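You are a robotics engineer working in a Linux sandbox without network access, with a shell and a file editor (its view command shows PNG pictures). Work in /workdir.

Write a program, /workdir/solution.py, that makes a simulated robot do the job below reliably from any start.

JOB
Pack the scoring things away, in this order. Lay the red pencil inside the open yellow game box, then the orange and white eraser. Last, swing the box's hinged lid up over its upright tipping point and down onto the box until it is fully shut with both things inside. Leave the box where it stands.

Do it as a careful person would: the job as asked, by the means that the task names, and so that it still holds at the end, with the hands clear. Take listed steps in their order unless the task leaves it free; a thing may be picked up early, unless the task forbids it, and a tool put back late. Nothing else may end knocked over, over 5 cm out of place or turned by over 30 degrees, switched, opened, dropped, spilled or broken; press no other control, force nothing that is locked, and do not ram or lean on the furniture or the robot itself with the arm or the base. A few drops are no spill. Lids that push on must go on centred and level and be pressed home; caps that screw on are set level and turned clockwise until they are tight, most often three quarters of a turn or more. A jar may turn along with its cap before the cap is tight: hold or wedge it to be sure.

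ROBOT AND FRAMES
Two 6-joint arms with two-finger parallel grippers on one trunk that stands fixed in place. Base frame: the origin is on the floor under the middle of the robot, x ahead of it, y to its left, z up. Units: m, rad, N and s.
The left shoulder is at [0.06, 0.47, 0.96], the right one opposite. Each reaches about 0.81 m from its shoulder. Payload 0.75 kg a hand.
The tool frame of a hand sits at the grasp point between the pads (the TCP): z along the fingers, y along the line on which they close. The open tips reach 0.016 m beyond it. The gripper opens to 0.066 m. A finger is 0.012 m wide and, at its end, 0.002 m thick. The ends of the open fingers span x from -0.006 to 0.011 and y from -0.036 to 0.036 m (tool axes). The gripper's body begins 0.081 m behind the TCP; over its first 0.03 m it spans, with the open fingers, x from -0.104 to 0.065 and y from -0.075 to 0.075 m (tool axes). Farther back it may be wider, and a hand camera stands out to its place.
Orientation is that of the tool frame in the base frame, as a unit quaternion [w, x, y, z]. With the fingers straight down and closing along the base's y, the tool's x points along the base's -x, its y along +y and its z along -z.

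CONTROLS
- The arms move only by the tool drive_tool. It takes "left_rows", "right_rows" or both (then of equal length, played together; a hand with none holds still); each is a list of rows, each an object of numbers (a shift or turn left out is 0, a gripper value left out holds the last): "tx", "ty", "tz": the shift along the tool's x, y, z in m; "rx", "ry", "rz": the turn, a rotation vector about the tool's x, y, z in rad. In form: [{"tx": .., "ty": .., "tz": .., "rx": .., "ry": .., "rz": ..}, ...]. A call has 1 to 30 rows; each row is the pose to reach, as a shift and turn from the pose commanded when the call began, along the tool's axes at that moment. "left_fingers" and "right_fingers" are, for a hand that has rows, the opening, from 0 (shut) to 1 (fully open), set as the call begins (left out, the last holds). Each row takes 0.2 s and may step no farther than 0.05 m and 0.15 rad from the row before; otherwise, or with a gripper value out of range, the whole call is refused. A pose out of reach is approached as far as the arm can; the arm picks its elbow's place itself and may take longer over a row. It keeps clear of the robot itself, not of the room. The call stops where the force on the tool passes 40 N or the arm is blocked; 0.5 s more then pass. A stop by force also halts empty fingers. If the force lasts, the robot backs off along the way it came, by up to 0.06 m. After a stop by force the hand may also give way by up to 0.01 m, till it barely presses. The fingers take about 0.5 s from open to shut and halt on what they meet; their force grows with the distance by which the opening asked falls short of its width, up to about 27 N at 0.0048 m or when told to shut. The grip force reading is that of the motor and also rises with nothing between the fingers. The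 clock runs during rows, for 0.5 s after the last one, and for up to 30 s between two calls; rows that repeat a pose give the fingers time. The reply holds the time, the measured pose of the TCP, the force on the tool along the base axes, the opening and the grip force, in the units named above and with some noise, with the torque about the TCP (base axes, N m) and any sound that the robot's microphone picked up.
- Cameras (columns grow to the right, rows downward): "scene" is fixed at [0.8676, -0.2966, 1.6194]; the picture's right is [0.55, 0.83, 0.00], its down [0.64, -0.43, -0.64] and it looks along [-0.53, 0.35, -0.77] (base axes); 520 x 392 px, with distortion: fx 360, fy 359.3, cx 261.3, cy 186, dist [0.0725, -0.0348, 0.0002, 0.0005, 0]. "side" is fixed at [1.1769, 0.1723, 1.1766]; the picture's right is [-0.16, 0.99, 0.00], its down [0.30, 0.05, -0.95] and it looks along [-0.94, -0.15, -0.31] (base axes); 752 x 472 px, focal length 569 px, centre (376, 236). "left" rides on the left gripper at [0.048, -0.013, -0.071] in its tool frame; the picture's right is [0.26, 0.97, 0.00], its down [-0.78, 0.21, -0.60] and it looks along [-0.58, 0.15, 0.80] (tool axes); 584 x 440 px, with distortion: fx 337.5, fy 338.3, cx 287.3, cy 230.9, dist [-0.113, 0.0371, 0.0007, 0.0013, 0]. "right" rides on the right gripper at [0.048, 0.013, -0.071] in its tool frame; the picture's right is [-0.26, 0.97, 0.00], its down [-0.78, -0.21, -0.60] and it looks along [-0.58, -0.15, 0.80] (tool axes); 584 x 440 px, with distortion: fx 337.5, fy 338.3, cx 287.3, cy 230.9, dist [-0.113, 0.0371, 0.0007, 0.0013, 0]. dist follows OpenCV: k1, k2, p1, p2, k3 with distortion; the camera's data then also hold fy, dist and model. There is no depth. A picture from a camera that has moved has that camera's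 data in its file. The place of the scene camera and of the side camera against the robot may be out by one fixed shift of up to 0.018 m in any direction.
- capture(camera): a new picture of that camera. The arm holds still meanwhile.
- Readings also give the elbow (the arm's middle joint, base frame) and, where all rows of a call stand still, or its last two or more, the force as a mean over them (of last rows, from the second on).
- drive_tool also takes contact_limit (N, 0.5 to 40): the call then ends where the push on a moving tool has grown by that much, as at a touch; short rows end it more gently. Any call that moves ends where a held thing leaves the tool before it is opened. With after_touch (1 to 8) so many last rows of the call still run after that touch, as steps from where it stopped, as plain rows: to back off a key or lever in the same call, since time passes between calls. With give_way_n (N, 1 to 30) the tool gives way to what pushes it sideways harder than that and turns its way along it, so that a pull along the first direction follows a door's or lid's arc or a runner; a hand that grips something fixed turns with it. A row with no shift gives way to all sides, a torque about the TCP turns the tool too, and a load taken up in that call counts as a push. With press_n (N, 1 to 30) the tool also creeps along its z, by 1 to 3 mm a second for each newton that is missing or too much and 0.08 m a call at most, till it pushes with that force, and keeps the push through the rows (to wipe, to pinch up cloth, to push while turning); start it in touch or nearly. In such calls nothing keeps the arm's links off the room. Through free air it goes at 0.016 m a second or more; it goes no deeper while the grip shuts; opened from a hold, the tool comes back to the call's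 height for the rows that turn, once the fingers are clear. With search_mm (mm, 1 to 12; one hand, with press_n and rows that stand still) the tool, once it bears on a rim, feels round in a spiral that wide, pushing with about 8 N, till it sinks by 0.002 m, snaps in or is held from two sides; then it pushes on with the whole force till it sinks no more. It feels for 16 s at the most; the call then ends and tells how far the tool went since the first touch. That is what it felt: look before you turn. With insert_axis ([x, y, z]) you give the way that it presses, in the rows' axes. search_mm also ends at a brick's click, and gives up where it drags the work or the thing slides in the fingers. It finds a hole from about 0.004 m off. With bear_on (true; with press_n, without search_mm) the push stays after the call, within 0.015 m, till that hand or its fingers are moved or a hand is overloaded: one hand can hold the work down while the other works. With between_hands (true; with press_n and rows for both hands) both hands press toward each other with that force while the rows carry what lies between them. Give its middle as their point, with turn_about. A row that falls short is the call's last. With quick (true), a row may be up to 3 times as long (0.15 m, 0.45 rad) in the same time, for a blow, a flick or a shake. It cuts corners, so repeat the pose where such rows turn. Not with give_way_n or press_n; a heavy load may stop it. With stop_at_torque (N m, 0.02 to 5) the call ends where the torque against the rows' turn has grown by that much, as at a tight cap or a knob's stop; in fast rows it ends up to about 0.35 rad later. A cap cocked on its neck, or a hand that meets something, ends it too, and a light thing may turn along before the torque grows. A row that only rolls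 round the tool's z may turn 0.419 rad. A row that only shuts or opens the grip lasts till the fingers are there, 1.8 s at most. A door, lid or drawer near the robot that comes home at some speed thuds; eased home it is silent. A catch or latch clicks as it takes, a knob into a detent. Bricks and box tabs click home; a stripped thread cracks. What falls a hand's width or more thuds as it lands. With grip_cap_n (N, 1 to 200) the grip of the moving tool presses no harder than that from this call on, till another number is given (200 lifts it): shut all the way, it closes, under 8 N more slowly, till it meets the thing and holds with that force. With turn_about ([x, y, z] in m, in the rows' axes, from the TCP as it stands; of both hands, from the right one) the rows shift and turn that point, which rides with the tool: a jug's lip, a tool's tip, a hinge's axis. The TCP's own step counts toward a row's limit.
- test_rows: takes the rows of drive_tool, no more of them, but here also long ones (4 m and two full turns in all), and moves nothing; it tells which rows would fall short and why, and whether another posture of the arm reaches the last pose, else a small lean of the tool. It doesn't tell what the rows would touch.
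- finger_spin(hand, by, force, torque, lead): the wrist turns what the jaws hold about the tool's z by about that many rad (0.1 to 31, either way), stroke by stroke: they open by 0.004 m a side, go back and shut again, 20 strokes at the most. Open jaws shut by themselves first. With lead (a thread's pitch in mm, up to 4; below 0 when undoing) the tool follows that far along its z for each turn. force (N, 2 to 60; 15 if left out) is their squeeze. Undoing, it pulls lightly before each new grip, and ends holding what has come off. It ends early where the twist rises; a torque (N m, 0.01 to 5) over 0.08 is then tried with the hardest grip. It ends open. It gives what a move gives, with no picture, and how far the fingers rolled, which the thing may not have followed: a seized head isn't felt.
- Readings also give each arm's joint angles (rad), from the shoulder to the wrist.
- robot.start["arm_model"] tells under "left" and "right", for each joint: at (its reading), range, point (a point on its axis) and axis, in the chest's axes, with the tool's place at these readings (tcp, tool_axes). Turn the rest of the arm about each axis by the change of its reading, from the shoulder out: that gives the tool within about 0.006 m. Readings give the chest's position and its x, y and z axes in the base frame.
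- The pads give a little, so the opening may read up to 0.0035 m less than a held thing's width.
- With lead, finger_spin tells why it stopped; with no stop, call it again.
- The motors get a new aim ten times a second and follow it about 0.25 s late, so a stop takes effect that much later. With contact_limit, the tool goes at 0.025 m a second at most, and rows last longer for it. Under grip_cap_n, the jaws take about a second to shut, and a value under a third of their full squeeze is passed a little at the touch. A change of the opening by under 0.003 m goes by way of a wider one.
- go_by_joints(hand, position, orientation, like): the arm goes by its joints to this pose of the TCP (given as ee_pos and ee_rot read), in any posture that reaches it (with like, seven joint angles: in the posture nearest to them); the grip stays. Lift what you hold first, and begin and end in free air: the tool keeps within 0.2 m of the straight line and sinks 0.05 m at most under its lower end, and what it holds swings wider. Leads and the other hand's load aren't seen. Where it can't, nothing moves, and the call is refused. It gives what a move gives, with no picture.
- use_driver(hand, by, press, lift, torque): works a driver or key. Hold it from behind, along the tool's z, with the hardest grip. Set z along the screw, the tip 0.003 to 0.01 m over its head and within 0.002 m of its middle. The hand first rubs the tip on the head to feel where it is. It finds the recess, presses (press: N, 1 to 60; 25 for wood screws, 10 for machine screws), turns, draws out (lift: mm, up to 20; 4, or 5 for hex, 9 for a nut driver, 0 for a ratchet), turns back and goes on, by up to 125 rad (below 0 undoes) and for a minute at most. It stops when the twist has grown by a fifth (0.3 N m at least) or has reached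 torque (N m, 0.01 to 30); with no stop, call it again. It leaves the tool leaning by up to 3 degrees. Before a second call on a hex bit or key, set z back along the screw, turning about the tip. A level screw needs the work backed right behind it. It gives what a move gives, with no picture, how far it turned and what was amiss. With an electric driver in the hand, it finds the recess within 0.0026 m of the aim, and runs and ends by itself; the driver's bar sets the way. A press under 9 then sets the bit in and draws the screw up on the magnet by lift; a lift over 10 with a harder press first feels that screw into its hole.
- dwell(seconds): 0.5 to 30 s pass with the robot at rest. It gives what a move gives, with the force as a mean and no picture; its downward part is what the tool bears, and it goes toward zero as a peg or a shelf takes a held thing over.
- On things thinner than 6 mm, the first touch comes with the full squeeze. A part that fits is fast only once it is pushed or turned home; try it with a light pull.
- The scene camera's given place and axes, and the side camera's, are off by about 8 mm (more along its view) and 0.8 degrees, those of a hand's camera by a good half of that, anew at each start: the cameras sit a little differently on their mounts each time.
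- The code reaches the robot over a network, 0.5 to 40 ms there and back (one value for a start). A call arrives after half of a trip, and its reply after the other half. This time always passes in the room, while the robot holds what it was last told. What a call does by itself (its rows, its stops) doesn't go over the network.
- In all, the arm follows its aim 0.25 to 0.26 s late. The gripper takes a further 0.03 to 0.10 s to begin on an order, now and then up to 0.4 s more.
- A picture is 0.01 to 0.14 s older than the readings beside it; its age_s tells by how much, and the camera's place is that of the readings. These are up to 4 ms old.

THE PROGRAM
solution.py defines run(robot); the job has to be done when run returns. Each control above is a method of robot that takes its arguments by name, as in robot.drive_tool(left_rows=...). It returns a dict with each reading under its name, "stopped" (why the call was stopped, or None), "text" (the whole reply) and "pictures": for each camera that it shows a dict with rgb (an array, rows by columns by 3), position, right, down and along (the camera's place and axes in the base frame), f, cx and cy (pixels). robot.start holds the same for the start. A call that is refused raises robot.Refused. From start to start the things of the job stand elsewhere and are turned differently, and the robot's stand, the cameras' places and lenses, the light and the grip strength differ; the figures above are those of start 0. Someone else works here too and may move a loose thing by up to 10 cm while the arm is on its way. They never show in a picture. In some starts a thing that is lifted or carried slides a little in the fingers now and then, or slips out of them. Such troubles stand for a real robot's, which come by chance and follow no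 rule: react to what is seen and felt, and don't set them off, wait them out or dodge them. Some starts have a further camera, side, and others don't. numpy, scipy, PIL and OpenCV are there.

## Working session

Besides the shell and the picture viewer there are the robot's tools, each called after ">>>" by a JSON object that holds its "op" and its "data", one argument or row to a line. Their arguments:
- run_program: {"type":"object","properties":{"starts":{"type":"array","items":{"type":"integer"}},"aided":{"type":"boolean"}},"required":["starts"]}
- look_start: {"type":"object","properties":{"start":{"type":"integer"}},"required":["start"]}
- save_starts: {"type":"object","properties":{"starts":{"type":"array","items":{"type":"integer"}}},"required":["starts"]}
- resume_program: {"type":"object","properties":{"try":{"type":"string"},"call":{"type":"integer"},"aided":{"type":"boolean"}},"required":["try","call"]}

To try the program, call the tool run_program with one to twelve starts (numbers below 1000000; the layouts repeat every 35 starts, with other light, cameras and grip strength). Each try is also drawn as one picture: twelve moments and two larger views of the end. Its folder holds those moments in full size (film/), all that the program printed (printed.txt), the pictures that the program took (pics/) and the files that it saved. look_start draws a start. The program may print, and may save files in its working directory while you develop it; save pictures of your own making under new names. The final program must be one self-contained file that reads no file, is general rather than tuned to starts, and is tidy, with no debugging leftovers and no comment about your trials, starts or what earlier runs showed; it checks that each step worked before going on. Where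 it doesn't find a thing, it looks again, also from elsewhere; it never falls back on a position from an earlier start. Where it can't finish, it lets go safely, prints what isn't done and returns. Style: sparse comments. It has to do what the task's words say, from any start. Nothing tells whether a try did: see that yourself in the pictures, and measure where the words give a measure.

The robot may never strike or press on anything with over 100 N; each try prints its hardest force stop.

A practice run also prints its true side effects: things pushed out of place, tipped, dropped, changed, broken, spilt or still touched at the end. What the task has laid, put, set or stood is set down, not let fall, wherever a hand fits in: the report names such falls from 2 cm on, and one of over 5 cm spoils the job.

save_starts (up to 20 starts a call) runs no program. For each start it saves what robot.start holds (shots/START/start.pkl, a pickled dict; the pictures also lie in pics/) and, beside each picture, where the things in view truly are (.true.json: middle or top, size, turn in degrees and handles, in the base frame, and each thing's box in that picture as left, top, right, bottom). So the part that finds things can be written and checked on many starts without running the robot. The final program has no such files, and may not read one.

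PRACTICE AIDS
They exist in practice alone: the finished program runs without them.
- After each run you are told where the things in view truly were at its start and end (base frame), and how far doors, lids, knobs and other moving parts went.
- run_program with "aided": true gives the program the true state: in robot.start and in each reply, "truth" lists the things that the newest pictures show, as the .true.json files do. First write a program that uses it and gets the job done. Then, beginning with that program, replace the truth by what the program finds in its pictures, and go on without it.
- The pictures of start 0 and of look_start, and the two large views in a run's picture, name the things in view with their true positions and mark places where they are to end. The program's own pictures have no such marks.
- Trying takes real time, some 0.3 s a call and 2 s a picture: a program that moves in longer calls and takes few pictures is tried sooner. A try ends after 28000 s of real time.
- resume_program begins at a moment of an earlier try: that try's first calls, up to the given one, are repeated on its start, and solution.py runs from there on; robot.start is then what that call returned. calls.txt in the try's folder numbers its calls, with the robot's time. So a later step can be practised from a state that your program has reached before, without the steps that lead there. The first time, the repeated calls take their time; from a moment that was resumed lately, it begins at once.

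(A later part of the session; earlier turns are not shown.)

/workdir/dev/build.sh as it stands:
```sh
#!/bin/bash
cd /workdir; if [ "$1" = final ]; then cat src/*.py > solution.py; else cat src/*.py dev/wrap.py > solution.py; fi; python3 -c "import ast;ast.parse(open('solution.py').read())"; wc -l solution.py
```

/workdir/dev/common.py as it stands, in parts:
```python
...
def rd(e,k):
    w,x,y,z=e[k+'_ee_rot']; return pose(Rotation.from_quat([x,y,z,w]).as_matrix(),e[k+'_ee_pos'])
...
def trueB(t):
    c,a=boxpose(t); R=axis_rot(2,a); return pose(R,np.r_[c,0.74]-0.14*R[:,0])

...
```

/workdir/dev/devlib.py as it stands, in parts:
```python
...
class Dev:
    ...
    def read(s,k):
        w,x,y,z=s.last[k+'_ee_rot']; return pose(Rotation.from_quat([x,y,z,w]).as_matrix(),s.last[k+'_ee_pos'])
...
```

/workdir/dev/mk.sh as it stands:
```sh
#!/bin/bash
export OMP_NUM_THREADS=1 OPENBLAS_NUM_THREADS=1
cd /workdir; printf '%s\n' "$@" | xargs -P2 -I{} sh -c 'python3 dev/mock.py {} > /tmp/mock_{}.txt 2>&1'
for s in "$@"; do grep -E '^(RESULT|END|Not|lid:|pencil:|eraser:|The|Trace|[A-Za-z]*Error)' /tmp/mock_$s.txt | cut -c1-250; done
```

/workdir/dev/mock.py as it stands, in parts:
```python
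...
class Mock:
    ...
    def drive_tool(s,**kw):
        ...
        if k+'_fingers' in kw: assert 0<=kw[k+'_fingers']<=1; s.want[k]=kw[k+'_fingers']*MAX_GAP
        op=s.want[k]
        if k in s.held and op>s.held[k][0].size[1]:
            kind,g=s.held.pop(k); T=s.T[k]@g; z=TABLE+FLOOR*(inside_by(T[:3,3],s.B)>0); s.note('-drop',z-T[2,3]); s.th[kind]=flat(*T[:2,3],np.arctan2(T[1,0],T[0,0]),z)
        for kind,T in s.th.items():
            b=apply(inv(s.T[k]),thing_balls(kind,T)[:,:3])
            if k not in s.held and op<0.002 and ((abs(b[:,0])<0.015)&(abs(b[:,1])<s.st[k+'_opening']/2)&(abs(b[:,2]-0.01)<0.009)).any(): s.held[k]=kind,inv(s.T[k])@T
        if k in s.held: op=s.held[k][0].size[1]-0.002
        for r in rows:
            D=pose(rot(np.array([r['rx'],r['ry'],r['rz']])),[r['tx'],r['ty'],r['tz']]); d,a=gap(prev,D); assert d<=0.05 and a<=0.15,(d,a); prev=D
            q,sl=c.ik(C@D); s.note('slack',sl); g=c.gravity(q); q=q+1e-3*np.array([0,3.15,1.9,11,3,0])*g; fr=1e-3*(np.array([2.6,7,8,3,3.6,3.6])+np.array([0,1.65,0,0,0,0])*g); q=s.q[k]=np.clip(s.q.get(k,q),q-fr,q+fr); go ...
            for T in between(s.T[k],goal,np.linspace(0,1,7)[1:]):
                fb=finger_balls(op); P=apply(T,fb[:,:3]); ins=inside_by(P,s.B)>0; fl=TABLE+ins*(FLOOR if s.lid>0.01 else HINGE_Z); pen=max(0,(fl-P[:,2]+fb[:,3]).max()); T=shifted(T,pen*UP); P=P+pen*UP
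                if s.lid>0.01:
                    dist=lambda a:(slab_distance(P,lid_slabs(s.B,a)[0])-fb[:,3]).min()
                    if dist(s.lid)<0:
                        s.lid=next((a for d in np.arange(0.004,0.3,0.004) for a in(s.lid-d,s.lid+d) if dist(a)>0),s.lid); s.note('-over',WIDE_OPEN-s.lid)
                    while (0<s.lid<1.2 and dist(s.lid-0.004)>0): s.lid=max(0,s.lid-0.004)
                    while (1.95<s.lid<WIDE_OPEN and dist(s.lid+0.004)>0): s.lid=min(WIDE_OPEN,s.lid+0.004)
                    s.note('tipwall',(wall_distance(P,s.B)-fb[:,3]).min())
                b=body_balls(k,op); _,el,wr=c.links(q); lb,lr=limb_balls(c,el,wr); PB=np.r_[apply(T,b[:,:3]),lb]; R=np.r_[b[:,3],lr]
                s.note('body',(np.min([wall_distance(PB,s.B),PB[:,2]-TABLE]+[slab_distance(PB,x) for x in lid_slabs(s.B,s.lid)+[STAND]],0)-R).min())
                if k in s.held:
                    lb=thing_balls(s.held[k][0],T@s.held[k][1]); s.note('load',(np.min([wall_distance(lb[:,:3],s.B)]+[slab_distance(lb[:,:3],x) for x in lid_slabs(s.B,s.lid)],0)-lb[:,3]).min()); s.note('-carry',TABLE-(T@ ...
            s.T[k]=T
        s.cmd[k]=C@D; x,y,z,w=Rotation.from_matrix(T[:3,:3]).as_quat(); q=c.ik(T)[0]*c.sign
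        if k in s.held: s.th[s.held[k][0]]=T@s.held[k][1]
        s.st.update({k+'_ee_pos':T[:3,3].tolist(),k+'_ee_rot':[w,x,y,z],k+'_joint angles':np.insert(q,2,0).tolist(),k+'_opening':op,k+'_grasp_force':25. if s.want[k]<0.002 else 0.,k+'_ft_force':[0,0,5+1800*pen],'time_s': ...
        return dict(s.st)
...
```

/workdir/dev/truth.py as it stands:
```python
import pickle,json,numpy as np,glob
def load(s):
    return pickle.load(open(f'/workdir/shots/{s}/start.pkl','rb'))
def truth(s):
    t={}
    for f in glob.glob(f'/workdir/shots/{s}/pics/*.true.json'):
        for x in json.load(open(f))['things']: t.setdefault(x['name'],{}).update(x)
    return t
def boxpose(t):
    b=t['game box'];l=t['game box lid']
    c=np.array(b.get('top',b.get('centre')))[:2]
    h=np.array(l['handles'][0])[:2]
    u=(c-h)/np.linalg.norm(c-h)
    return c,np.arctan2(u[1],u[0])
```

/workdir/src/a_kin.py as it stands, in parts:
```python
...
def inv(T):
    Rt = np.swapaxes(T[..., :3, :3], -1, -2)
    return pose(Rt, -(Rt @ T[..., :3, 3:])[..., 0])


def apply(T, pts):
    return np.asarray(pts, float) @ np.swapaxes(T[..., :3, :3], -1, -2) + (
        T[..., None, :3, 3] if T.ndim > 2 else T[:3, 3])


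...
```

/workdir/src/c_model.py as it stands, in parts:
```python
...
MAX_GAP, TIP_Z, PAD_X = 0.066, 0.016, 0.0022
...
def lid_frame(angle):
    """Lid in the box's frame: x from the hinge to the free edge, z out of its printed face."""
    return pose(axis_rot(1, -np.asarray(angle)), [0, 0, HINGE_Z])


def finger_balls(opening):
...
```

```bash
cd /workdir; head -1 /tmp/mock_29.txt; sed -n '/best_swing/,$p' /tmp/mock_29.txt | grep -v "believed\|route" | cut -c1-200 | head -24; head -1 /tmp/mock_7.txt;  sed -n '/best_swing \[0\]/,$p' /tmp/mock_7.txt | grep -v "believed\|route" | cut -c1-200 | head -14
```

```text
cameras ['scene', 'right', 'left', 'side'] ['scene', 'right', 'left']
#81 t110 best_swing [0] -> [left, swing(c0.92 e1 f-1 [[2.62, 0.49, -0.24, 0.2], [0.11, 0.63, 0.49, 0.24]])] 
#81 t110 best_swing [0] -> [left, swing(c0.92 e1 f-1 [[2.62, 0.49, -0.24, 0.2], [0.11, 0.63, 0.49, 0.24]])] 
#83 t115 observe [left] -> fit(184 0.79 n378)  box 0.387 0.008 52.7 lid 150.3 c011 g[]
#83 t115 best_swing [0] -> [left, swing(c0.92 e1 f-1 [[2.62, 0.49, -0.24, 0.2], [0.11, 0.63, 0.49, 0.24]])] 
#87 t123 observe [left] -> fit(35 0.71 n85)  box 0.387 0.008 52.7 lid 150.3 c012 g[]
#96 t148 find_lid [[scene]] -> True  box 0.386 0.008 52.8 lid 150.1 c013 g[]
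#96 t148 swing [0] -> None 
#96 t148 best_swing [0] -> [left, swing(c0.92 e1 f-1 [[2.62, 0.49, -0.24, 0.2], [0.11, 0.63, 0.49, 0.24]])] 
#96 t148 best_swing [0] -> [left, swing(c0.92 e1 f-1 [[2.62, 0.49, -0.24, 0.2], [0.11, 0.63, 0.49, 0.24]])] 
#99 t155 observe [left] -> fit(183 0.84 n341)  box 0.387 0.009 52.7 lid 150.5 c014 g[]
#99 t155 best_swing [0] -> [left, swing(c0.92 e1 f-1 [[2.62, 0.49, -0.24, 0.2], [0.11, 0.63, 0.49, 0.24]])] 
#104 t170 observe [left] -> fit(35 0.72 n85)  box 0.386 0.009 52.8 lid 150.4 c015 g[]
#113 t195 find_lid [[scene]] -> True  box 0.386 0.009 52.8 lid 150.1 c016 g[]
#113 t195 swing [0] -> None 
#113 t195 best_swing [0] -> [left, swing(c0.92 e1 f-1 [[2.62, 0.49, -0.24, 0.2], [0.11, 0.63, 0.49, 0.24]])] 
#113 t195 best_swing [0] -> [left, swing(c0.92 e1 f-1 [[2.62, 0.49, -0.24, 0.2], [0.11, 0.63, 0.49, 0.24]])] 
#117 t205 observe [left] -> fit(157 0.79 n320)  box 0.387 0.009 52.7 lid 150.5 c017 g[]
#117 t205 best_swing [0] -> [left, swing(c0.92 e1 f-1 [[2.62, 0.49, -0.24, 0.2], [0.11, 0.63, 0.49, 0.24]])] 
#121 t218 observe [left] -> fit(36 0.73 n85)  box 0.386 0.009 52.7 lid 150.3 c018 g[]
#130 t243 find_lid [[scene]] -> True  box 0.386 0.009 52.8 lid 150.1 c019 g[]
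#130 t243 swing [0] -> None 
#130 t243 best_swing [0] -> [left, swing(c0.92 e1 f-1 [[2.62, 0.49, -0.24, 0.2], [0.11, 0.63, 0.49, 0.24]])] 
#130 t243 best_swing [0] -> [left, swing(c0.92 e1 f-1 [[2.62, 0.49, -0.24, 0.2], [0.11, 0.63, 0.49, 0.24]])] 
#134 t252 observe [left] -> fit(188 0.86 n337)  box 0.387 0.009 52.7 lid 150.6 c020 g[]
cameras ['scene', 'right', 'left', 'side'] ['scene', 'right', 'left']
#153 t237 best_swing [0] -> [right, swing(c0.93 e-1 f-1 [[2.62, 0.49, -0.49, 0.2], [0.11, 0.63, 0.49, 0.24]])] 
#153 t237 best_swing [0] -> [right, swing(c0.93 e-1 f-1 [[2.62, 0.49, -0.49, 0.2], [0.11, 0.63, 0.49, 0.24]])] 
#157 t248 observe [right] -> fit(149 0.87 n260)  box 0.373 0.140 302.3 lid 150.6 c024 g[]
#157 t248 best_swing [0] -> [right, swing(c0.93 e-1 f-1 [[2.62, 0.49, -0.49, 0.2], [0.11, 0.63, 0.49, 0.24]])] 
#161 t259 observe [right] -> fit(56 0.80 n114)  box 0.373 0.140 302.4 lid 150.6 c025 g[]
#170 t287 find_lid [[scene]] -> True  box 0.373 0.140 302.3 lid 150.7 c026 g[]
#170 t287 swing [0] -> None 
#170 t287 best_swing [0] -> [right, swing(c0.93 e-1 f-1 [[2.62, 0.49, -0.49, 0.2], [0.11, 0.63, 0.49, 0.24]])] 
#170 t287 best_swing [0] -> [right, swing(c0.93 e-1 f-1 [[2.62, 0.49, -0.49, 0.2], [0.11, 0.63, 0.49, 0.24]])] 
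#173 t294 observe [right] -> fit(148 0.83 n280)  box 0.374 0.139 302.4 lid 150.6 c027 g[]
#173 t294 best_swing [0] -> [right, swing(c0.94 e-1 f-1 [[2.62, 0.49, -0.49, 0.2], [0.11, 0.63, 0.49, 0.24]])] 
#178 t309 observe [right] -> fit(57 0.80 n115)  box 0.374 0.139 302.4 lid 150.5 c028 g[]
#187 t338 find_lid [[scene]] -> True  box 0.373 0.140 302.4 lid 150.7 c029 g[]
#187 t338 swing [0] -> None 
```

```bash
cd /workdir; cat > dev/z2.py <<'E'
exec(open('/workdir/dev/common.py').read())
for s in (29,7,33):
    B=trueB(truth(s)); print(s,B[:2,3],np.degrees(np.arctan2(B[1,0],B[0,0]))%360)
    D=pickle.load(open(f'/tmp/mock{s}/log.pkl','rb')); x=D['log'][-1]['x']; np.set_printoptions(precision=3,suppress=True,linewidth=200); print(x[:4],'\n',x[4:16],'\n',x[16:28],'\n',x[28:])
E
python3 dev/z2.py
```

```text
29 [0.38611726 0.00791215] 53.190066518043096
[0.386 0.008 0.921 0.   ] 
 [ 0.011  0.007  0.    -0.005  0.012  0.     0.     0.     0.     0.     0.     0.   ] 
 [-0.001 -0.005  0.004 -0.001 -0.001  0.005 -0.002  0.002  0.002  0.    -0.     0.   ] 
 [-0.002  0.    -0.002 -0.002  0.003  0.001  0.    -0.    -0.    -0.     0.    -0.003]
7 [0.371 0.14 ] 302.14866215799424
[0.375 0.139 5.28  0.   ] 
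 [ 0.006 -0.007 -0.003  0.008  0.013 -0.006  0.     0.     0.     0.     0.     0.   ] 
 [ 0.005 -0.002  0.004  0.001 -0.004 -0.001  0.    -0.    -0.     0.001 -0.    -0.001] 
 [-0.004  0.002 -0.002  0.    -0.004 -0.005 -0.001 -0.005 -0.004  0.001 -0.001 -0.001]
33 [0.425 0.105] 283.343770945356
[ 0.424  0.105  4.947 -0.002] 
 [-0.001 -0.005  0.003  0.006  0.    -0.     0.003  0.002 -0.004 -0.003  0.003 -0.005] 
 [ 0.    -0.002  0.003  0.001 -0.    -0.001  0.002 -0.    -0.    -0.     0.001 -0.   ] 
 [-0.    -0.001 -0.001 -0.001 -0.001  0.002 -0.001 -0.001 -0.    -0.001 -0.002 -0.001]
```

```bash
cd /workdir; cat > dev/z3.py <<'E'
exec(open('/workdir/dev/common.py').read())
np.set_printoptions(precision=1,suppress=True,linewidth=200)
s=int(sys.argv[1]); D=pickle.load(open(f'/tmp/mock{s}/log.pkl','rb')); B=trueB(truth(s))
for m in D['moves']:
    if int(sys.argv[2])<=m['n']<=int(sys.argv[3]):
        r=m['r']; k=m['side']; T=inv(B)@rd(r,k); op=r[k+'_opening']; L=inv(lid_frame(r['lid']))@T
        print(m['n'],m['who'][-3:-1],m['rows'],'lid %.1f op %.3f'%(np.degrees(r['lid']),op),apply(L,[[0,op/2,TIP_Z],[0,-op/2,TIP_Z]]).ravel()*1e3)
E
python3 dev/z3.py 29 83 96; diff <(sed -n '/def swing/,/def find_lid/p' old/src4/n_job.py) <(sed -n '/def swing/,/def find_lid/p' src/n_job.py)
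```

```text
84 ['swing', 'fingers'] 1 lid 150.0 op 0.048 [ 163.3  210.6 -287.2  182.8  243.3 -258.6]
85 ['take', 'follow'] 30 lid 150.0 op 0.048 [200.8 136.1 -17.  196.8 112.8 -58.4]
86 ['take', 'follow'] 2 lid 150.0 op 0.048 [197.9 144.1  -7.1 197.7 119.1 -47.7]
88 ['swing', 'follow'] 3 lid 150.0 op 0.048 [198.9 143.9  -5.4 199.  118.9 -46. ]
89 ['swing', 'follow'] 10 lid 150.0 op 0.048 [195.7  85.1  30.8 195.8  60.1  -9.8]
90 ['swing', 'follow'] 13 lid 123.9 op 0.036 [196.4  81.4   3.6 193.4  74.9 -31.4]
91 ['swing', 'follow'] 15 lid 150.0 op 0.024 [  98.8   73.6 -168.6   78.1   79.6 -179.8]
92 ['swing', 'follow'] 18 lid 150.0 op 0.029 [  -4.    67.7 -197.7  -30.6   78.7 -196.5]
93 ['swing', 'follow'] 17 lid 150.0 op 0.036 [-107.1   60.9 -168.6 -132.6   79.5 -151.8]
94 ['swing', 'follow'] 11 lid 150.0 op 0.048 [-186.7   47.6 -153.4 -208.2   79.8 -124.3]
95 ['swing', 'follow'] 21 lid 150.0 op 0.048 [-159.9   99.5 -171.3 -179.9  131.1 -140.6]
11c11
<             raise Setback("no hand can lead the lid")
---
>             raise self.hemmed_in("no hand can lead the lid")
20c20,21
<         self.world.observe(self.picture(side))
---
>         if not self.take_in(self.picture(side)) and self.box_moved():
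>             raise Setback("the box has moved")
```

```bash
cd /workdir; python3 - <<'E'
s=open('dev/mock.py').read()
s=s.replace("        for r in rows:\n","        op1,op=op,s.st[k+'_opening']\n        for r in rows:\n")
s=s.replace("                fb=finger_balls(op); P=","                op+=np.clip(op1-op,-0.0025,0.0025); fb=finger_balls(op); P=")
s=s.replace("        s.cmd[k]=C@D;","        op=op1; s.cmd[k]=C@D;")
open('dev/mock.py','w').write(s)
E
dev/mk.sh 29 7; dev/build.sh
```

```text
END t 175.50000000000014 calls 114 pics 15 cpu 20
RESULT 29 lid 0.0 {'pencil': 0.043, 'eraser': 0.052} {'slack': 0.0894, 'tipwall': 0.0055, 'body': 0.014, 'load': 0.0091, '-carry': -0.0535, '-drop': -0.0001, '-over': 0.004}
END t 314.69999999999993 calls 189 pics 28 cpu 40
RESULT 7 lid 0.0 {'pencil': 0.045, 'eraser': 0.045} {'slack': 0.092, 'tipwall': 0.0082, 'body': 0.014, 'load': 0.0125, '-carry': -0.0534, '-drop': -0.0038, '-over': 0.008}
1624 solution.py
```

>>> {"op": "run_program", "data": {
  "starts": [45,33,2,3,4,5,6,8,9,11,15,19]
}}

```text
start 45: the program ran to its end; ended at 273 s after 145 calls; force stops 0; side effects: none; picture: runs/013_start45/film.png
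truly, at the start (base frame, m): pencil middle [0.325, -0.178, 0.744], turned -96.0 degrees; game box top [0.566, -0.034, 0.743], turned 162.0 degrees; eraser middle [0.677, 0.253, 0.746], turned -94.0 degrees; game box lid middle [0.481, -0.286, 0.85], turned to 150.0 degrees (shut 0.0, open 150.0)
truly, at the end (base frame, m): pencil middle [0.593, -0.057, 0.748], turned 42.0 degrees; game box top [0.567, -0.041, 0.743], turned 163.0 degrees; eraser middle [0.567, 0.041, 0.75], turned -18.0 degrees; game box lid middle [0.569, -0.036, 0.777], turned to -0.0 degrees (shut 0.0, open 150.0)
truly, parts that move: game box lid turns from 0 (shut) to 150 (open) degrees: 150 at the start, -0 to 150 on the way, -0 at the end; dial turns from 0 (shut) to 355 (open) degrees: 0 at the start, 0 to 0 on the way, 0 at the end
9.7 c008 g[]
#63 t120 sightings [left, eraser, [0.684, 0.268, 0.74], [0.1700, 0.1700]] -> [(0.682 0.260 0.740 88) s0.97 v1.00] 
#78 t135 touch_down [0.7400] -> 0.7456 
#78 t135 settle [left, 0.7400] -> 0.0056 
#80 t139 pick [left, eraser, (0.684 0.269 0.740 84), grasp(c5.23 pitch 30 open 0.057 place(c2.05 (0.564 0.047 0.744 161)))] -> None 
#80 t139 place [eraser, (-0.001 0.001 0.022 180), [-0.198, 1.047, 0.841, -0.507, 0.925, -1.747]] -> place(c2.11 (0.565 0.046 0.744 161)) 
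#80 t139 route [[-0.756, 0.933, 1.014, 0.275, 0.72, 2.55], arr] -> route(c1.42 n75) 
#84 t154 observe [scene] -> fit(199 0.86 n358)  box 0.514 -0.164 70.7 lid 149.6 c009 g[]
#84 t154 box_moved [] -> False 
#96 t167 touch_down [0.7440] -> 0.7503 
#98 t170 lay [place(c2.05 (0.564 0.047 0.744 161))] -> True 
#98 t170 route [[-0.846, 0.73, 0.881, 0.552, 1.228, 2.156]] -> route(c0.31 n22) 
#101 t173 observe [left] -> fit(97 0.80 n199)  box 0.513 -0.166 70.9 lid 149.5 c010 g[]
#101 t173 believed [eraser, left] -> [(0.558 0.052 0.744 -22) s0.81 v1.00] 
#101 t173 locate [eraser] -> (0.558 0.052 0.744 -22) 
#101 t173 best_swing [0] -> [right, swing(c1.08 e1 f-1 [[2.61, 0.35, -0.24, 0.2], [0.13, 0.63, 0.49, 0.2]])] 
#101 t173 best_swing [0] -> [right, swing(c1.08 e1 f-1 [[2.61, 0.35, -0.24, 0.2], [0.13, 0.63, 0.49, 0.2]])] 
#101 t173 route [[0.3, -0.34, 1.585, 0.0, 1.6, 0.0]] -> route(c0.84 n103) 
#103 t183 route [[-0.108, -0.456, 2.018, 0.97, 1.483, 1.022]] -> route(c0.29 n34) 
#105 t188 observe [right] -> fit(162 0.78 n342)  box 0.516 -0.167 71.2 lid 149.6 c011 g[]
#105 t188 best_swing [0] -> [right, swing(c1.09 e1 f-1 [[2.61, 0.35, -0.24, 0.2], [0.13, 0.63, 0.49, 0.2]])] 
#106 t190 route [[1.208, 0.354, 2.217, -1.207, 1.388, 0.424]] -> route(c0.92 n109) 
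#109 t198 observe [right] -> fit(86 0.84 n162)  box 0.515 -0.166 71.1 lid 149.6 c012 g[]
   #117 g/swing/follow/send heard: click
#118 t225 find_lid [[scene]] -> True  box 0.519 -0.171 72.1 lid 2.0 c013 g[]
#118 t225 swing [0] -> None 
#118 t225 route [[-0.3, -0.34, 1.585, 0.0, 1.6, 0.0]] -> route(c1.14 n124) 
#120 t237 route [[-0.678, 0.866, 0.901, 0.033, 1.176, -0.164]] -> route(c0.84 n99) 
#140 t261 touch_down [0.7770, 2] -> 0.7772 
#142 t264 route [[-0.393, 0.776, 0.811, -0.948, 1.37, -1.234]] -> route(c0.31 n32) 
#144 t268 observe [left] -> fit(118 0.73 n280)  box 0.520 -0.172 72.2 lid -0.2 c014 g[]
#144 t268 press [] -> True 
#144 t268 route [[0.3, -0.34, 1.585, 0.0, 1.6, 0.0]] -> route(c0.72 n88) 
END t 273.1 calls 145 pics 15 cpu 25

start 33: the program ran to its end; ended at 357 s after 201 calls; force stops 0; side effects: none; picture: runs/013_start33/film.png
truly, at the start (base frame, m): pencil middle [0.49, -0.336, 0.744], turned -81.0 degrees; game box top [0.457, -0.031, 0.743], turned 13.0 degrees; eraser middle [0.407, 0.173, 0.746], turned 100.0 degrees; game box lid middle [0.395, 0.228, 0.85], turned to 150.0 degrees (shut 0.0, open 150.0)
truly, at the end (base frame, m): pencil middle [0.416, -0.05, 0.748], turned -77.0 degrees; game box top [0.458, -0.034, 0.743], turned 13.0 degrees; eraser middle [0.677, 0.315, 0.746], turned 120.0 degrees; game box lid middle [0.398, 0.225, 0.85], turned to 150.0 degrees (shut 0.0, open 150.0); yellow-backed silver whale card middle [0.353, -0.647, 0.746]; yellow-backed red crane card middle [0.352, -0.648, 0.745]; yellow-backed speckled hen card middle [0.351, -0.65, 0.744]; yellow-backed starfish card middle [0.356, -0.653, 0.742]; yellow-backed dark blue hen card middle [0.355, -0.654, 0.741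]
truly, parts that move: game box lid turns from 0 (shut) to 150 (open) degrees: 150 at the start, 100.3 to 150 on the way, 150 at the end
9 0.740 118) 
#189 t331 choose [eraser, (0.690 0.309 0.740 118), 0] -> [inf, None, None] 
eraser: no hand can get at the eraser
#189 t331 route [[-0.166, 0.408, 1.276, 0.101, 1.197, 1.454]] -> route(c0.26 n30) 
#191 t335 observe [left] -> fit(76 0.69 n199)  box 0.430 0.104 283.5 lid 149.8 c034 g[[0.63, 0.26], [0.62, 0.48]]
#191 t335 believed [eraser, left] -> [(0.688 0.309 0.740 118) s0.75 v1.00] 
#191 t335 locate [eraser] -> (0.688 0.309 0.740 118) 
#191 t335 choose [eraser, (0.688 0.309 0.740 118), 0] -> [inf, None, None] 
eraser: no hand can get at the eraser
#191 t335 route [[-0.216, 0.596, 1.062, 0.169, 1.184, 1.757]] -> route(c0.15 n17) 
#193 t338 observe [left] -> fit(32 0.65 n92)  box 0.430 0.104 283.5 lid 149.8 c035 g[[0.63, 0.26], [0.62, 0.49]]
#193 t338 believed [eraser, left] -> [(0.688 0.309 0.740 116) s0.82 v1.00] 
#193 t338 locate [eraser] -> (0.688 0.309 0.740 116) 
#193 t338 choose [eraser, (0.688 0.309 0.740 116), 0] -> [inf, None, None] 
eraser: no hand can get at the eraser
#193 t338 route [[-0.398, 0.633, 0.872, 0.453, 1.412, 2.136]] -> route(c0.16 n18) 
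#195 t342 observe [left] -> fit(27 0.65 n77)  box 0.430 0.104 283.5 lid 149.9 c036 g[[0.63, 0.26], [0.62, 0.49]]
#195 t342 believed [eraser, left] -> [(0.688 0.310 0.740 118) s0.90 v1.00] 
#195 t342 locate [eraser] -> (0.688 0.310 0.740 118) 
#195 t342 choose [eraser, (0.688 0.310 0.740 118), 0] -> [inf, None, None] 
eraser: no hand can get at the eraser
#195 t342 route [[-0.413, 0.6, 0.957, 0.486, 1.371, 2.031]] -> route(c0.07 n6) 
#197 t344 observe [left] -> fit(25 0.63 n76)  box 0.430 0.104 283.4 lid 149.9 c037 g[[0.63, 0.26], [0.62, 0.49]]
#197 t344 believed [eraser, left] -> [(0.688 0.310 0.740 116) s0.89 v1.00] 
#197 t344 locate [eraser] -> (0.688 0.310 0.740 116) 
#197 t344 choose [eraser, (0.688 0.310 0.740 116), 0] -> [inf, None, None] 
eraser: no hand can get at the eraser
#197 t344 route [[-0.129, 0.672, 0.825, 0.107, 1.395, 2.251]] -> route(c0.20 n22) 
#199 t348 observe [left] -> fit(62 0.70 n154)  box 0.430 0.104 283.4 lid 149.8 c038 g[[0.63, 0.26], [0.62, 0.49]]
#199 t348 believed [eraser, left] -> [(0.688 0.309 0.740 118) s0.80 v1.00] 
#199 t348 locate [eraser] -> (0.688 0.309 0.740 118) 
#199 t348 choose [eraser, (0.688 0.309 0.740 118), 0] -> [inf, None, None] 
eraser: no hand can get at the eraser
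Not done: the eraser, the lid (the eraser is not in the box).
#199 t348 route [[0.3, -0.34, 1.585, 0.0, 1.6, 0.0]] -> route(c0.63 n76) 
END t 356.8 calls 201 pics 39 cpu 79

start 2: the program ran to its end; ended at 228 s after 133 calls; force stops 0; side effects: none; picture: runs/013_start2/film.png
truly, at the start (base frame, m): pencil middle [0.409, -0.406, 0.744], turned -75.0 degrees; game box top [0.515, -0.028, 0.743], turned 58.0 degrees; eraser middle [0.504, 0.284, 0.746], turned 151.0 degrees; game box lid middle [0.289, 0.113, 0.85], turned to 150.0 degrees (shut 0.0, open 150.0)
truly, at the end (base frame, m): pencil middle [0.529, -0.029, 0.748], turned 103.0 degrees; game box top [0.514, -0.025, 0.743], turned 57.0 degrees; eraser middle [0.461, -0.004, 0.75], turned 102.0 degrees; game box lid middle [0.519, -0.029, 0.777], turned to -0.0 degrees (shut 0.0, open 150.0); yellow-backed silver whale card middle [0.403, -0.596, 0.746]; yellow-backed red crane card middle [0.403, -0.598, 0.745]; yellow-backed golden moth card middle [0.401, -0.597, 0.744]; yellow-backed speckled hen card middle [0.402, -0.6, 0.744]; yellow-backed night moth card middle [0.4, -0.597, 0.743]; yellow-backed turtle card middle [0.396, -0.601, 0.741]; yellow-backed purple crab card middle [0.394, -0.599, 0.74]; yellow-backed starfish card middle [0.407, -0.603, 0.742]; yellow-backed dark blue hen card middle [0.406, -0.604, 0.741]; blue-backed grey heron card middle [0.408, -0.694, 0.744]; blue-backed golden carp card middle [0.405, -0.702, 0.746]; blue-backed green snail card middle [0.406, -0.692, 0.742]
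truly, parts that move: game box lid turns from 0 (shut) to 150 (open) degrees: 150 at the start, -0 to 150 on the way, -0 at the end; dial turns from 0 (shut) to 355 (open) degrees: 0 at the start, 0 to 0 on the way, 0 at the end
2 0.740 150) s0.87 v1.00] 
#70 t109 touch_down [0.7400] -> 0.7423 
#70 t109 settle [left, 0.7400] -> 0.0023 
#72 t112 pick [left, eraser, (0.513 0.286 0.740 152), grasp(c1.93 pitch -20 open 0.050 place(c1.24 (0.458 -0.020 0.744 -77)))] -> None 
#72 t112 place [eraser, (0.003 -0.000 0.017 180), [-0.374, 0.537, 1.796, -0.124, 0.464, 0.252]] -> place(c1.24 (0.458 -0.020 0.744 -77)) 
#72 t112 route [[-0.832, 0.965, 0.894, -0.202, 0.986, 0.6], arr] -> route(c0.81 n60) 
#75 t117 observe [scene] -> fit(164 0.86 n299)  box 0.394 0.047 327.9 lid 149.6 c014 g[[0.68, 0.31]]
#75 t117 observe [side] -> fit(150 0.82 n296)  box 0.394 0.047 327.8 lid 149.6 c014 g[[0.68, 0.31]]
#75 t117 box_moved [] -> False 
#91 t134 touch_down [0.7440] -> 0.7454 
#93 t137 lay [place(c1.24 (0.458 -0.020 0.744 -77))] -> True 
#93 t137 route [[-0.537, 0.792, 0.814, -0.753, 1.674, -0.521]] -> route(c0.47 n34) 
#96 t143 observe [left] -> fit(142 0.85 n260)  box 0.395 0.048 327.7 lid 149.6 c015 g[[0.68, 0.31]]
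#96 t143 believed [eraser, left] -> [(0.462 -0.018 0.744 102) s0.65 v1.00] 
#96 t143 locate [eraser] -> (0.462 -0.018 0.744 102) 
#96 t143 best_swing [0] -> [right, swing(c0.98 e-1 f-1 [[2.61, 0.49, -0.49, 0.2], [0.07, 0.49, 0.0, 0.24]])] 
#96 t143 best_swing [0] -> [right, swing(c0.98 e-1 f-1 [[2.61, 0.49, -0.49, 0.2], [0.07, 0.49, 0.0, 0.24]])] 
#96 t143 route [[0.3, -0.34, 1.585, 0.0, 1.6, 0.0]] -> route(c0.75 n91) 
#97 t150 route [[1.341, 0.205, 1.135, -0.46, 1.844, -0.767]] -> route(c0.92 n112) 
#99 t156 observe [right] -> fit(198 0.86 n353)  box 0.393 0.046 327.7 lid 149.7 c016 g[[0.68, 0.31]]
#99 t156 best_swing [0] -> [right, swing(c0.97 e-1 f-1 [[2.61, 0.49, -0.49, 0.2], [0.07, 0.49, 0.0, 0.24]])] 
#100 t158 route [[1.15, 0.211, 2.223, 2.398, 0.459, -0.353]] -> route(c0.70 n85) 
#103 t168 observe [right] -> fit(45 0.79 n96)  box 0.391 0.046 327.6 lid 149.7 c017 g[[0.68, 0.31]]
   #111 g/swing/follow/send heard: click
#113 t192 find_lid [[scene, side]] -> True  box 0.393 0.049 327.0 lid 0.7 c019 g[[0.68, 0.31]]
#113 t192 swing [0] -> None 
#113 t192 route [[0.48, 0.749, 1.172, 0.271, 0.896, 2.439]] -> route(c0.90 n62) 
#128 t218 touch_down [0.7770, 2] -> 0.7761 
#130 t221 route [[0.697, 0.373, 1.476, 0.489, 0.752, 1.413]] -> route(c0.30 n32) 
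#132 t223 observe [right] -> fit(102 0.87 n184)  box 0.392 0.050 327.0 lid -1.7 c020 g[[0.68, 0.31]]
#132 t223 press [] -> True 
#132 t223 route [[-0.3, -0.34, 1.585, 0.0, 1.6, 0.0]] -> route(c0.66 n80) 
END t 227.8 calls 133 pics 21 cpu 29

start 3: the program ran to its end; ended at 234 s after 139 calls; force stops 0; side effects: none; picture: runs/013_start3/film.png
truly, at the start (base frame, m): pencil middle [0.273, -0.113, 0.744], turned 129.0 degrees; game box top [0.457, -0.035, 0.743], turned -135.0 degrees; eraser middle [0.482, 0.142, 0.746], turned 97.0 degrees; game box lid middle [0.646, -0.223, 0.85], turned to 150.0 degrees (shut 0.0, open 150.0)
truly, at the end (base frame, m): game box top [0.454, -0.03, 0.743], turned -135.0 degrees; game box lid middle [0.45, -0.026, 0.777], turned to -0.0 degrees (shut 0.0, open 150.0)
truly, parts that move: game box lid turns from 0 (shut) to 150 (open) degrees: 150 at the start, -0 to 150 on the way, -0 at the end; dial turns from 0 (shut) to 355 (open) degrees: 0 at the start, 0 to 0 on the way, 0 at the end
[(0.484 0.131 0.740 96) s0.76 v1.00] 
#72 t101 touch_down [0.7400] -> 0.7426 
#72 t101 settle [left, 0.7400] -> 0.0026 
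#74 t105 pick [left, eraser, (0.480 0.129 0.740 96), grasp(c1.87 pitch -20 open 0.050 place(c0.49 (0.430 0.013 0.744 -60)))] -> None 
#74 t105 place [eraser, (0.003 0.000 0.017 -180), [-0.571, 0.73, 1.419, -0.385, 0.804, 1.134]] -> place(c0.49 (0.432 0.013 0.744 -60)) 
#74 t105 route [[-0.866, 0.773, 1.269, -0.088, 0.759, 0.232], arr] -> route(c0.49 n31) 
#77 t109 observe [scene] -> fit(183 0.85 n336)  box 0.551 -0.137 135.1 lid 149.7 c014 g[]
#77 t109 observe [side] -> fit(154 0.83 n295)  box 0.551 -0.137 135.2 lid 149.7 c014 g[]
#77 t109 box_moved [] -> False 
#92 t125 touch_down [0.7440] -> 0.7447 
#94 t128 lay [place(c0.49 (0.430 0.013 0.744 -60))] -> True 
#94 t128 route [[-0.622, 0.722, 0.877, -0.507, 1.749, -0.482]] -> route(c0.48 n43) 
#97 t133 observe [left] -> fit(106 0.84 n200)  box 0.551 -0.136 135.1 lid 149.7 c015 g[]
#97 t133 believed [eraser, left] -> [(0.429 0.015 0.744 -64) s0.79 v1.00] 
#97 t133 locate [eraser] -> (0.429 0.015 0.744 -64) 
#97 t133 best_swing [0] -> [right, swing(c0.97 e1 f-1 [[2.61, 0.49, 0.0, 0.2], [0.11, 0.63, 0.49, 0.24]])] 
#97 t133 best_swing [0] -> [right, swing(c0.97 e1 f-1 [[2.61, 0.49, 0.0, 0.2], [0.11, 0.63, 0.49, 0.24]])] 
#97 t133 route [[0.3, -0.34, 1.585, 0.0, 1.6, 0.0]] -> route(c0.74 n90) 
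#98 t140 route [[0.473, -0.019, 1.571, -0.427, 1.288, -1.64]] -> route(c0.49 n59) 
#100 t146 observe [right] -> fit(156 0.82 n308)  box 0.554 -0.136 135.5 lid 149.7 c016 g[]
#100 t146 best_swing [0] -> [right, swing(c0.96 e1 f-1 [[2.61, 0.49, 0.0, 0.2], [0.11, 0.63, 0.49, 0.24]])] 
#101 t148 route [[-0.037, 0.424, 1.9, 1.67, 0.714, 2.059]] -> route(c0.63 n76) 
#104 t160 observe [right] -> fit(122 0.78 n258)  box 0.554 -0.136 135.6 lid 149.6 c017 g[]
   #112 g/swing/follow/send heard: click
#114 t187 find_lid [[scene, side]] -> True  box 0.553 -0.136 135.3 lid -0.0 c019 g[]
#114 t187 swing [0] -> None 
#114 t187 route [[-0.3, -0.34, 1.585, 0.0, 1.6, 0.0]] -> route(c0.98 n106) 
#115 t196 route [[-0.939, 0.71, 1.185, 0.0, 1.247, -0.416]] -> route(c0.87 n103) 
#133 t218 touch_down [0.7770, 2] -> 0.7769 
#135 t221 route [[-0.973, 0.52, 1.071, 0.363, 1.377, 1.531]] -> route(c0.26 n28) 
#137 t226 observe [left] -> fit(83 0.76 n185)  box 0.553 -0.135 135.2 lid -0.6 c020 g[]
#137 t226 press [] -> True 
#137 t226 route [[0.3, -0.34, 1.585, 0.0, 1.6, 0.0]] -> route(c0.81 n99) 
END t 233.8 calls 139 pics 21 cpu 27

start 4: the program ran to its end; ended at 229 s after 132 calls; force stops 0; side effects: none; picture: runs/013_start4/film.png
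truly, at the start (base frame, m): pencil middle [0.325, -0.351, 0.744], turned -161.0 degrees; game box top [0.387, 0.068, 0.743], turned -138.0 degrees; eraser middle [0.331, 0.286, 0.746], turned -162.0 degrees; game box lid middle [0.565, -0.13, 0.85], turned to 150.0 degrees (shut 0.0, open 150.0); game box middle [0.387, 0.068, 0.758], turned -138.0 degrees
truly, at the end (base frame, m): game box top [0.388, 0.069, 0.743], turned -138.0 degrees; game box lid middle [0.384, 0.074, 0.777], turned to -0.0 degrees (shut 0.0, open 150.0); yellow-backed silver whale card middle [0.303, -0.596, 0.746]; blue-backed golden carp card middle [0.305, -0.702, 0.746]; blue-backed golden pheasant card middle [0.307, -0.703, 0.745]
truly, parts that move: game box lid turns from 0 (shut) to 150 (open) degrees: 150 at the start, -0 to 150 on the way, -0 at the end; dial turns from 0 (shut) to 355 (open) degrees: 0 at the start, 0 to 0 on the way, 0 at the end
71 t109 settle [left, 0.7400] -> 0.0022 
#73 t113 pick [left, eraser, (0.337 0.295 0.740 -160), grasp(c1.15 pitch -10 open 0.050 place(c0.49 (0.369 0.123 0.744 -63)))] -> None 
#73 t113 place [eraser, (0.002 0.000 0.017 -180), [-0.49, 0.364, 2.081, -0.182, 0.816, 2.434]] -> place(c0.49 (0.370 0.123 0.744 -63)) 
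#73 t113 route [[-0.822, 0.504, 1.743, -0.071, 0.727, 0.323], arr] -> route(c0.68 n43) 
#77 t121 observe [scene] -> fit(136 0.79 n278)  box 0.481 -0.033 132.2 lid 149.9 c014 g[[0.57, 0.31]]
#77 t121 observe [side] -> fit(152 0.78 n319)  box 0.481 -0.033 132.2 lid 149.9 c014 g[[0.57, 0.31]]
#77 t121 box_moved [] -> False 
#90 t135 touch_down [0.7440] -> 0.7455 
#92 t138 lay [place(c0.49 (0.369 0.123 0.744 -63))] -> True 
#92 t138 route [[-1.039, 0.259, 1.423, 0.368, 1.543, 1.127]] -> route(c0.45 n36) 
#95 t144 observe [left] -> fit(131 0.85 n239)  box 0.480 -0.032 132.2 lid 149.9 c015 g[[0.57, 0.31]]
#95 t144 believed [eraser, left] -> [(0.367 0.129 0.744 -64) s0.69 v1.00] 
#95 t144 locate [eraser] -> (0.367 0.129 0.744 -64) 
#95 t144 best_swing [0] -> [right, swing(c1.08 e1 f1 [[2.62, 0.77, 0.24, 0.2], [0.12, 0.77, 0.0, 0.2]])] 
#95 t144 best_swing [0] -> [right, swing(c1.08 e1 f1 [[2.62, 0.77, 0.24, 0.2], [0.12, 0.77, 0.0, 0.2]])] 
#95 t144 route [[0.3, -0.34, 1.585, 0.0, 1.6, 0.0]] -> route(c0.76 n93) 
#96 t152 route [[0.793, -0.304, 1.714, -0.487, 1.289, -1.547]] -> route(c0.61 n74) 
#98 t158 observe [right] -> fit(192 0.85 n352)  box 0.481 -0.031 132.2 lid 149.9 c016 g[[0.57, 0.31]]
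#98 t158 best_swing [0] -> [right, swing(c1.07 e1 f1 [[2.62, 0.77, 0.24, 0.2], [0.12, 0.77, 0.0, 0.2]])] 
#99 t160 route [[0.21, 0.201, 1.916, 0.996, 0.641, -0.166]] -> route(c0.51 n61) 
#101 t166 observe [right] -> fit(28 0.80 n59)  box 0.481 -0.030 132.2 lid 149.9 c017 g[[0.58, 0.31]]
   #109 g/swing/follow/send heard: click
#111 t190 find_lid [[scene, side]] -> True  box 0.483 -0.029 132.5 lid -0.0 c019 g[[0.58, 0.31]]
#111 t190 swing [0] -> None 
#111 t190 route [[-0.3, -0.34, 1.585, 0.0, 1.6, 0.0]] -> route(c1.15 n123) 
#112 t200 route [[-0.891, 0.322, 1.861, 0.0, 0.958, -0.367]] -> route(c0.76 n88) 
#127 t219 touch_down [0.7770, 2] -> 0.7771 
#129 t222 route [[-0.716, 0.281, 1.401, -0.364, 1.557, -0.891]] -> route(c0.29 n30) 
#131 t224 observe [left] -> fit(89 0.78 n194)  box 0.483 -0.029 132.5 lid -0.6 c020 g[[0.58, 0.31]]
#131 t224 press [] -> True 
#131 t224 route [[0.3, -0.34, 1.585, 0.0, 1.6, 0.0]] -> route(c0.62 n75) 
END t 228.6 calls 132 pics 21 cpu 28

start 5: the program ran to its end; ended at 310 s after 192 calls; force stops 0; side effects: none; picture: runs/013_start5/film.png
truly, at the start (base frame, m): pencil middle [0.467, -0.171, 0.744], turned -52.0 degrees; game box top [0.498, 0.077, 0.743], turned 115.0 degrees; eraser middle [0.392, 0.316, 0.746], turned 143.0 degrees; game box lid middle [0.256, -0.034, 0.85], turned to 150.0 degrees (shut 0.0, open 150.0)
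truly, at the end (base frame, m): pencil middle [0.526, 0.04, 0.748], turned 25.0 degrees; game box top [0.502, 0.072, 0.743], turned 115.0 degrees; eraser middle [0.421, 0.095, 0.75], turned -155.0 degrees; game box lid middle [0.507, 0.075, 0.777], turned to -0.0 degrees (shut 0.0, open 150.0); blue-backed golden carp card middle [0.355, -0.552, 0.746]; blue-backed green carp card middle [0.358, -0.548, 0.745]; blue-backed grey heron card middle [0.358, -0.544, 0.744]; yellow-backed silver whale card middle [0.353, -0.446, 0.746]; yellow-backed golden moth card middle [0.351, -0.447, 0.744]; yellow-backed starfish card middle [0.357, -0.453, 0.742]; yellow-backed sand crab card middle [0.348, -0.449, 0.742]; yellow-backed turtle card middle [0.346, -0.451, 0.741]
truly, parts that move: game box lid turns from 0 (shut) to 150 (open) degrees: 150 at the start, -0 to 150 on the way, -0 at the end; dial turns from 0 (shut) to 355 (open) degrees: 0 at the start, 0 to 0 on the way, 0 at the end
))] 
#124 t192 route [[-0.44, 0.412, 1.987, -0.0, 0.743, 0.223]] -> route(c0.54 n39) 
#126 t195 observe [left] -> fit(11 0.61 n37)  box 0.370 0.017 24.4 lid 148.8 c012 g[]
#126 t195 sightings [left, eraser, [0.4, 0.31, 0.74], [0.1700, 0.1700]] -> [(0.402 0.306 0.740 144) s0.86 v1.00] 
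#137 t208 touch_down [0.7400] -> 0.7423 
#137 t208 settle [left, 0.7400] -> 0.0023 
#139 t211 pick [left, eraser, (0.400 0.310 0.740 142), grasp(c1.08 pitch -0 open 0.050 place(c0.78 (0.434 0.094 0.744 24)))] -> None 
#139 t211 place [eraser, (0.002 0.000 0.016 -180), [-0.447, 0.417, 1.976, -0.006, 0.752, 0.18]] -> place(c0.77 (0.434 0.094 0.744 24)) 
#139 t211 route [[-0.785, 0.795, 1.185, 0.0, 1.161, -1.211], arr] -> route(c0.74 n54) 
#141 t217 observe [scene] -> fit(146 0.81 n285)  box 0.370 0.016 24.4 lid 148.8 c013 g[]
#141 t217 box_moved [] -> False 
#152 t229 touch_down [0.7440] -> 0.7494 
#154 t232 lay [place(c0.78 (0.434 0.094 0.744 24))] -> True 
#154 t232 route [[-1.038, 0.514, 1.29, 0.395, 1.567, 0.089]] -> route(c0.41 n36) 
#157 t238 observe [left] -> fit(99 0.75 n221)  box 0.371 0.015 24.4 lid 149.0 c014 g[]
#157 t238 believed [eraser, left] -> [(0.430 0.101 0.744 24) s0.77 v1.00] 
#157 t238 locate [eraser] -> (0.430 0.101 0.744 24) 
#157 t238 best_swing [0] -> [left, swing(c0.95 e1 f-1 [[2.6, 0.49, -0.49, 0.2], [0.09, 0.63, 0.24, 0.24]])] 
#157 t238 best_swing [0] -> [left, swing(c0.95 e1 f-1 [[2.6, 0.49, -0.49, 0.2], [0.09, 0.63, 0.24, 0.24]])] 
#157 t238 route [[-1.24, 0.217, 1.078, -0.191, 1.787, -1.219]] -> route(c0.27 n31) 
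#159 t245 observe [left] -> fit(165 0.79 n336)  box 0.371 0.015 24.4 lid 149.0 c015 g[]
#159 t245 best_swing [0] -> [left, swing(c0.93 e1 f-1 [[2.6, 0.49, -0.49, 0.2], [0.09, 0.63, 0.24, 0.24]])] 
#160 t247 route [[-0.96, 0.031, 2.482, -2.045, 0.667, 0.232]] -> route(c0.68 n83) 
#162 t252 observe [left] -> fit(39 0.75 n88)  box 0.371 0.015 24.5 lid 149.1 c016 g[]
   #170 g/swing/follow/send heard: click
#171 t276 find_lid [[scene]] -> True  box 0.374 0.012 24.6 lid 1.5 c017 g[]
#171 t276 swing [0] -> None 
#171 t276 route [[-0.459, 0.842, 0.951, -0.119, 1.183, -2.518]] -> route(c0.83 n73) 
#187 t299 touch_down [0.7770, 2] -> 0.7783 
#189 t302 route [[-0.548, 0.488, 1.063, -0.12, 0.932, -2.741]] -> route(c0.22 n23) 
#191 t304 observe [left] -> fit(75 0.72 n186)  box 0.373 0.012 24.6 lid -0.9 c018 g[]
#191 t304 press [] -> True 
#191 t304 route [[0.3, -0.34, 1.585, 0.0, 1.6, 0.0]] -> route(c0.69 n84) 
END t 309.9 calls 192 pics 19 cpu 30

start 6: the program ran to its end; ended at 253 s after 166 calls; force stops 0; side effects: none; picture: runs/013_start6/film.png
truly, at the start (base frame, m): pencil middle [0.518, -0.37, 0.744], turned 143.0 degrees; game box top [0.497, -0.161, 0.743], turned 95.0 degrees; eraser middle [0.437, 0.044, 0.746], turned 79.0 degrees; game box lid middle [0.232, -0.186, 0.85], turned to 150.0 degrees (shut 0.0, open 150.0)
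truly, at the end (base frame, m): pencil middle [0.496, -0.193, 0.748], turned -172.0 degrees; game box top [0.499, -0.154, 0.743], turned 97.0 degrees; eraser middle [0.498, -0.108, 0.75], turned 5.0 degrees; game box lid middle [0.505, -0.153, 0.777], turned to -0.0 degrees (shut 0.0, open 150.0)
truly, parts that move: game box lid turns from 0 (shut) to 150 (open) degrees: 150 at the start, -0 to 150 on the way, -0 at the end
117 observe [right] -> None  box 0.361 -0.174 5.3 lid 148.8 c010 g[[0.74, 0.15]]
#78 t117 sightings [right, eraser, [0.421, -0.002, 0.74], [0.1700, 0.1700]] -> [(0.423 -0.002 0.740 76) s0.88 v1.00] 
#98 t138 touch_down [0.7400] -> 0.7403 
#98 t138 settle [right, 0.7400] -> 0.0003 
#100 t141 pick [right, eraser, (0.421 -0.002 0.740 -106), grasp(c1.21 pitch -10 open 0.050 place(c0.59 (0.496 -0.117 0.744 5)))] -> None 
#100 t141 place [eraser, (0.002 0.000 0.017 -180), [0.888, 0.934, 0.947, 0.085, 1.079, -0.473]] -> place(c0.60 (0.496 -0.117 0.744 5)) 
#100 t141 route [[0.716, 0.803, 1.179, -0.119, 1.022, 0.678], arr] -> route(c0.46 n26) 
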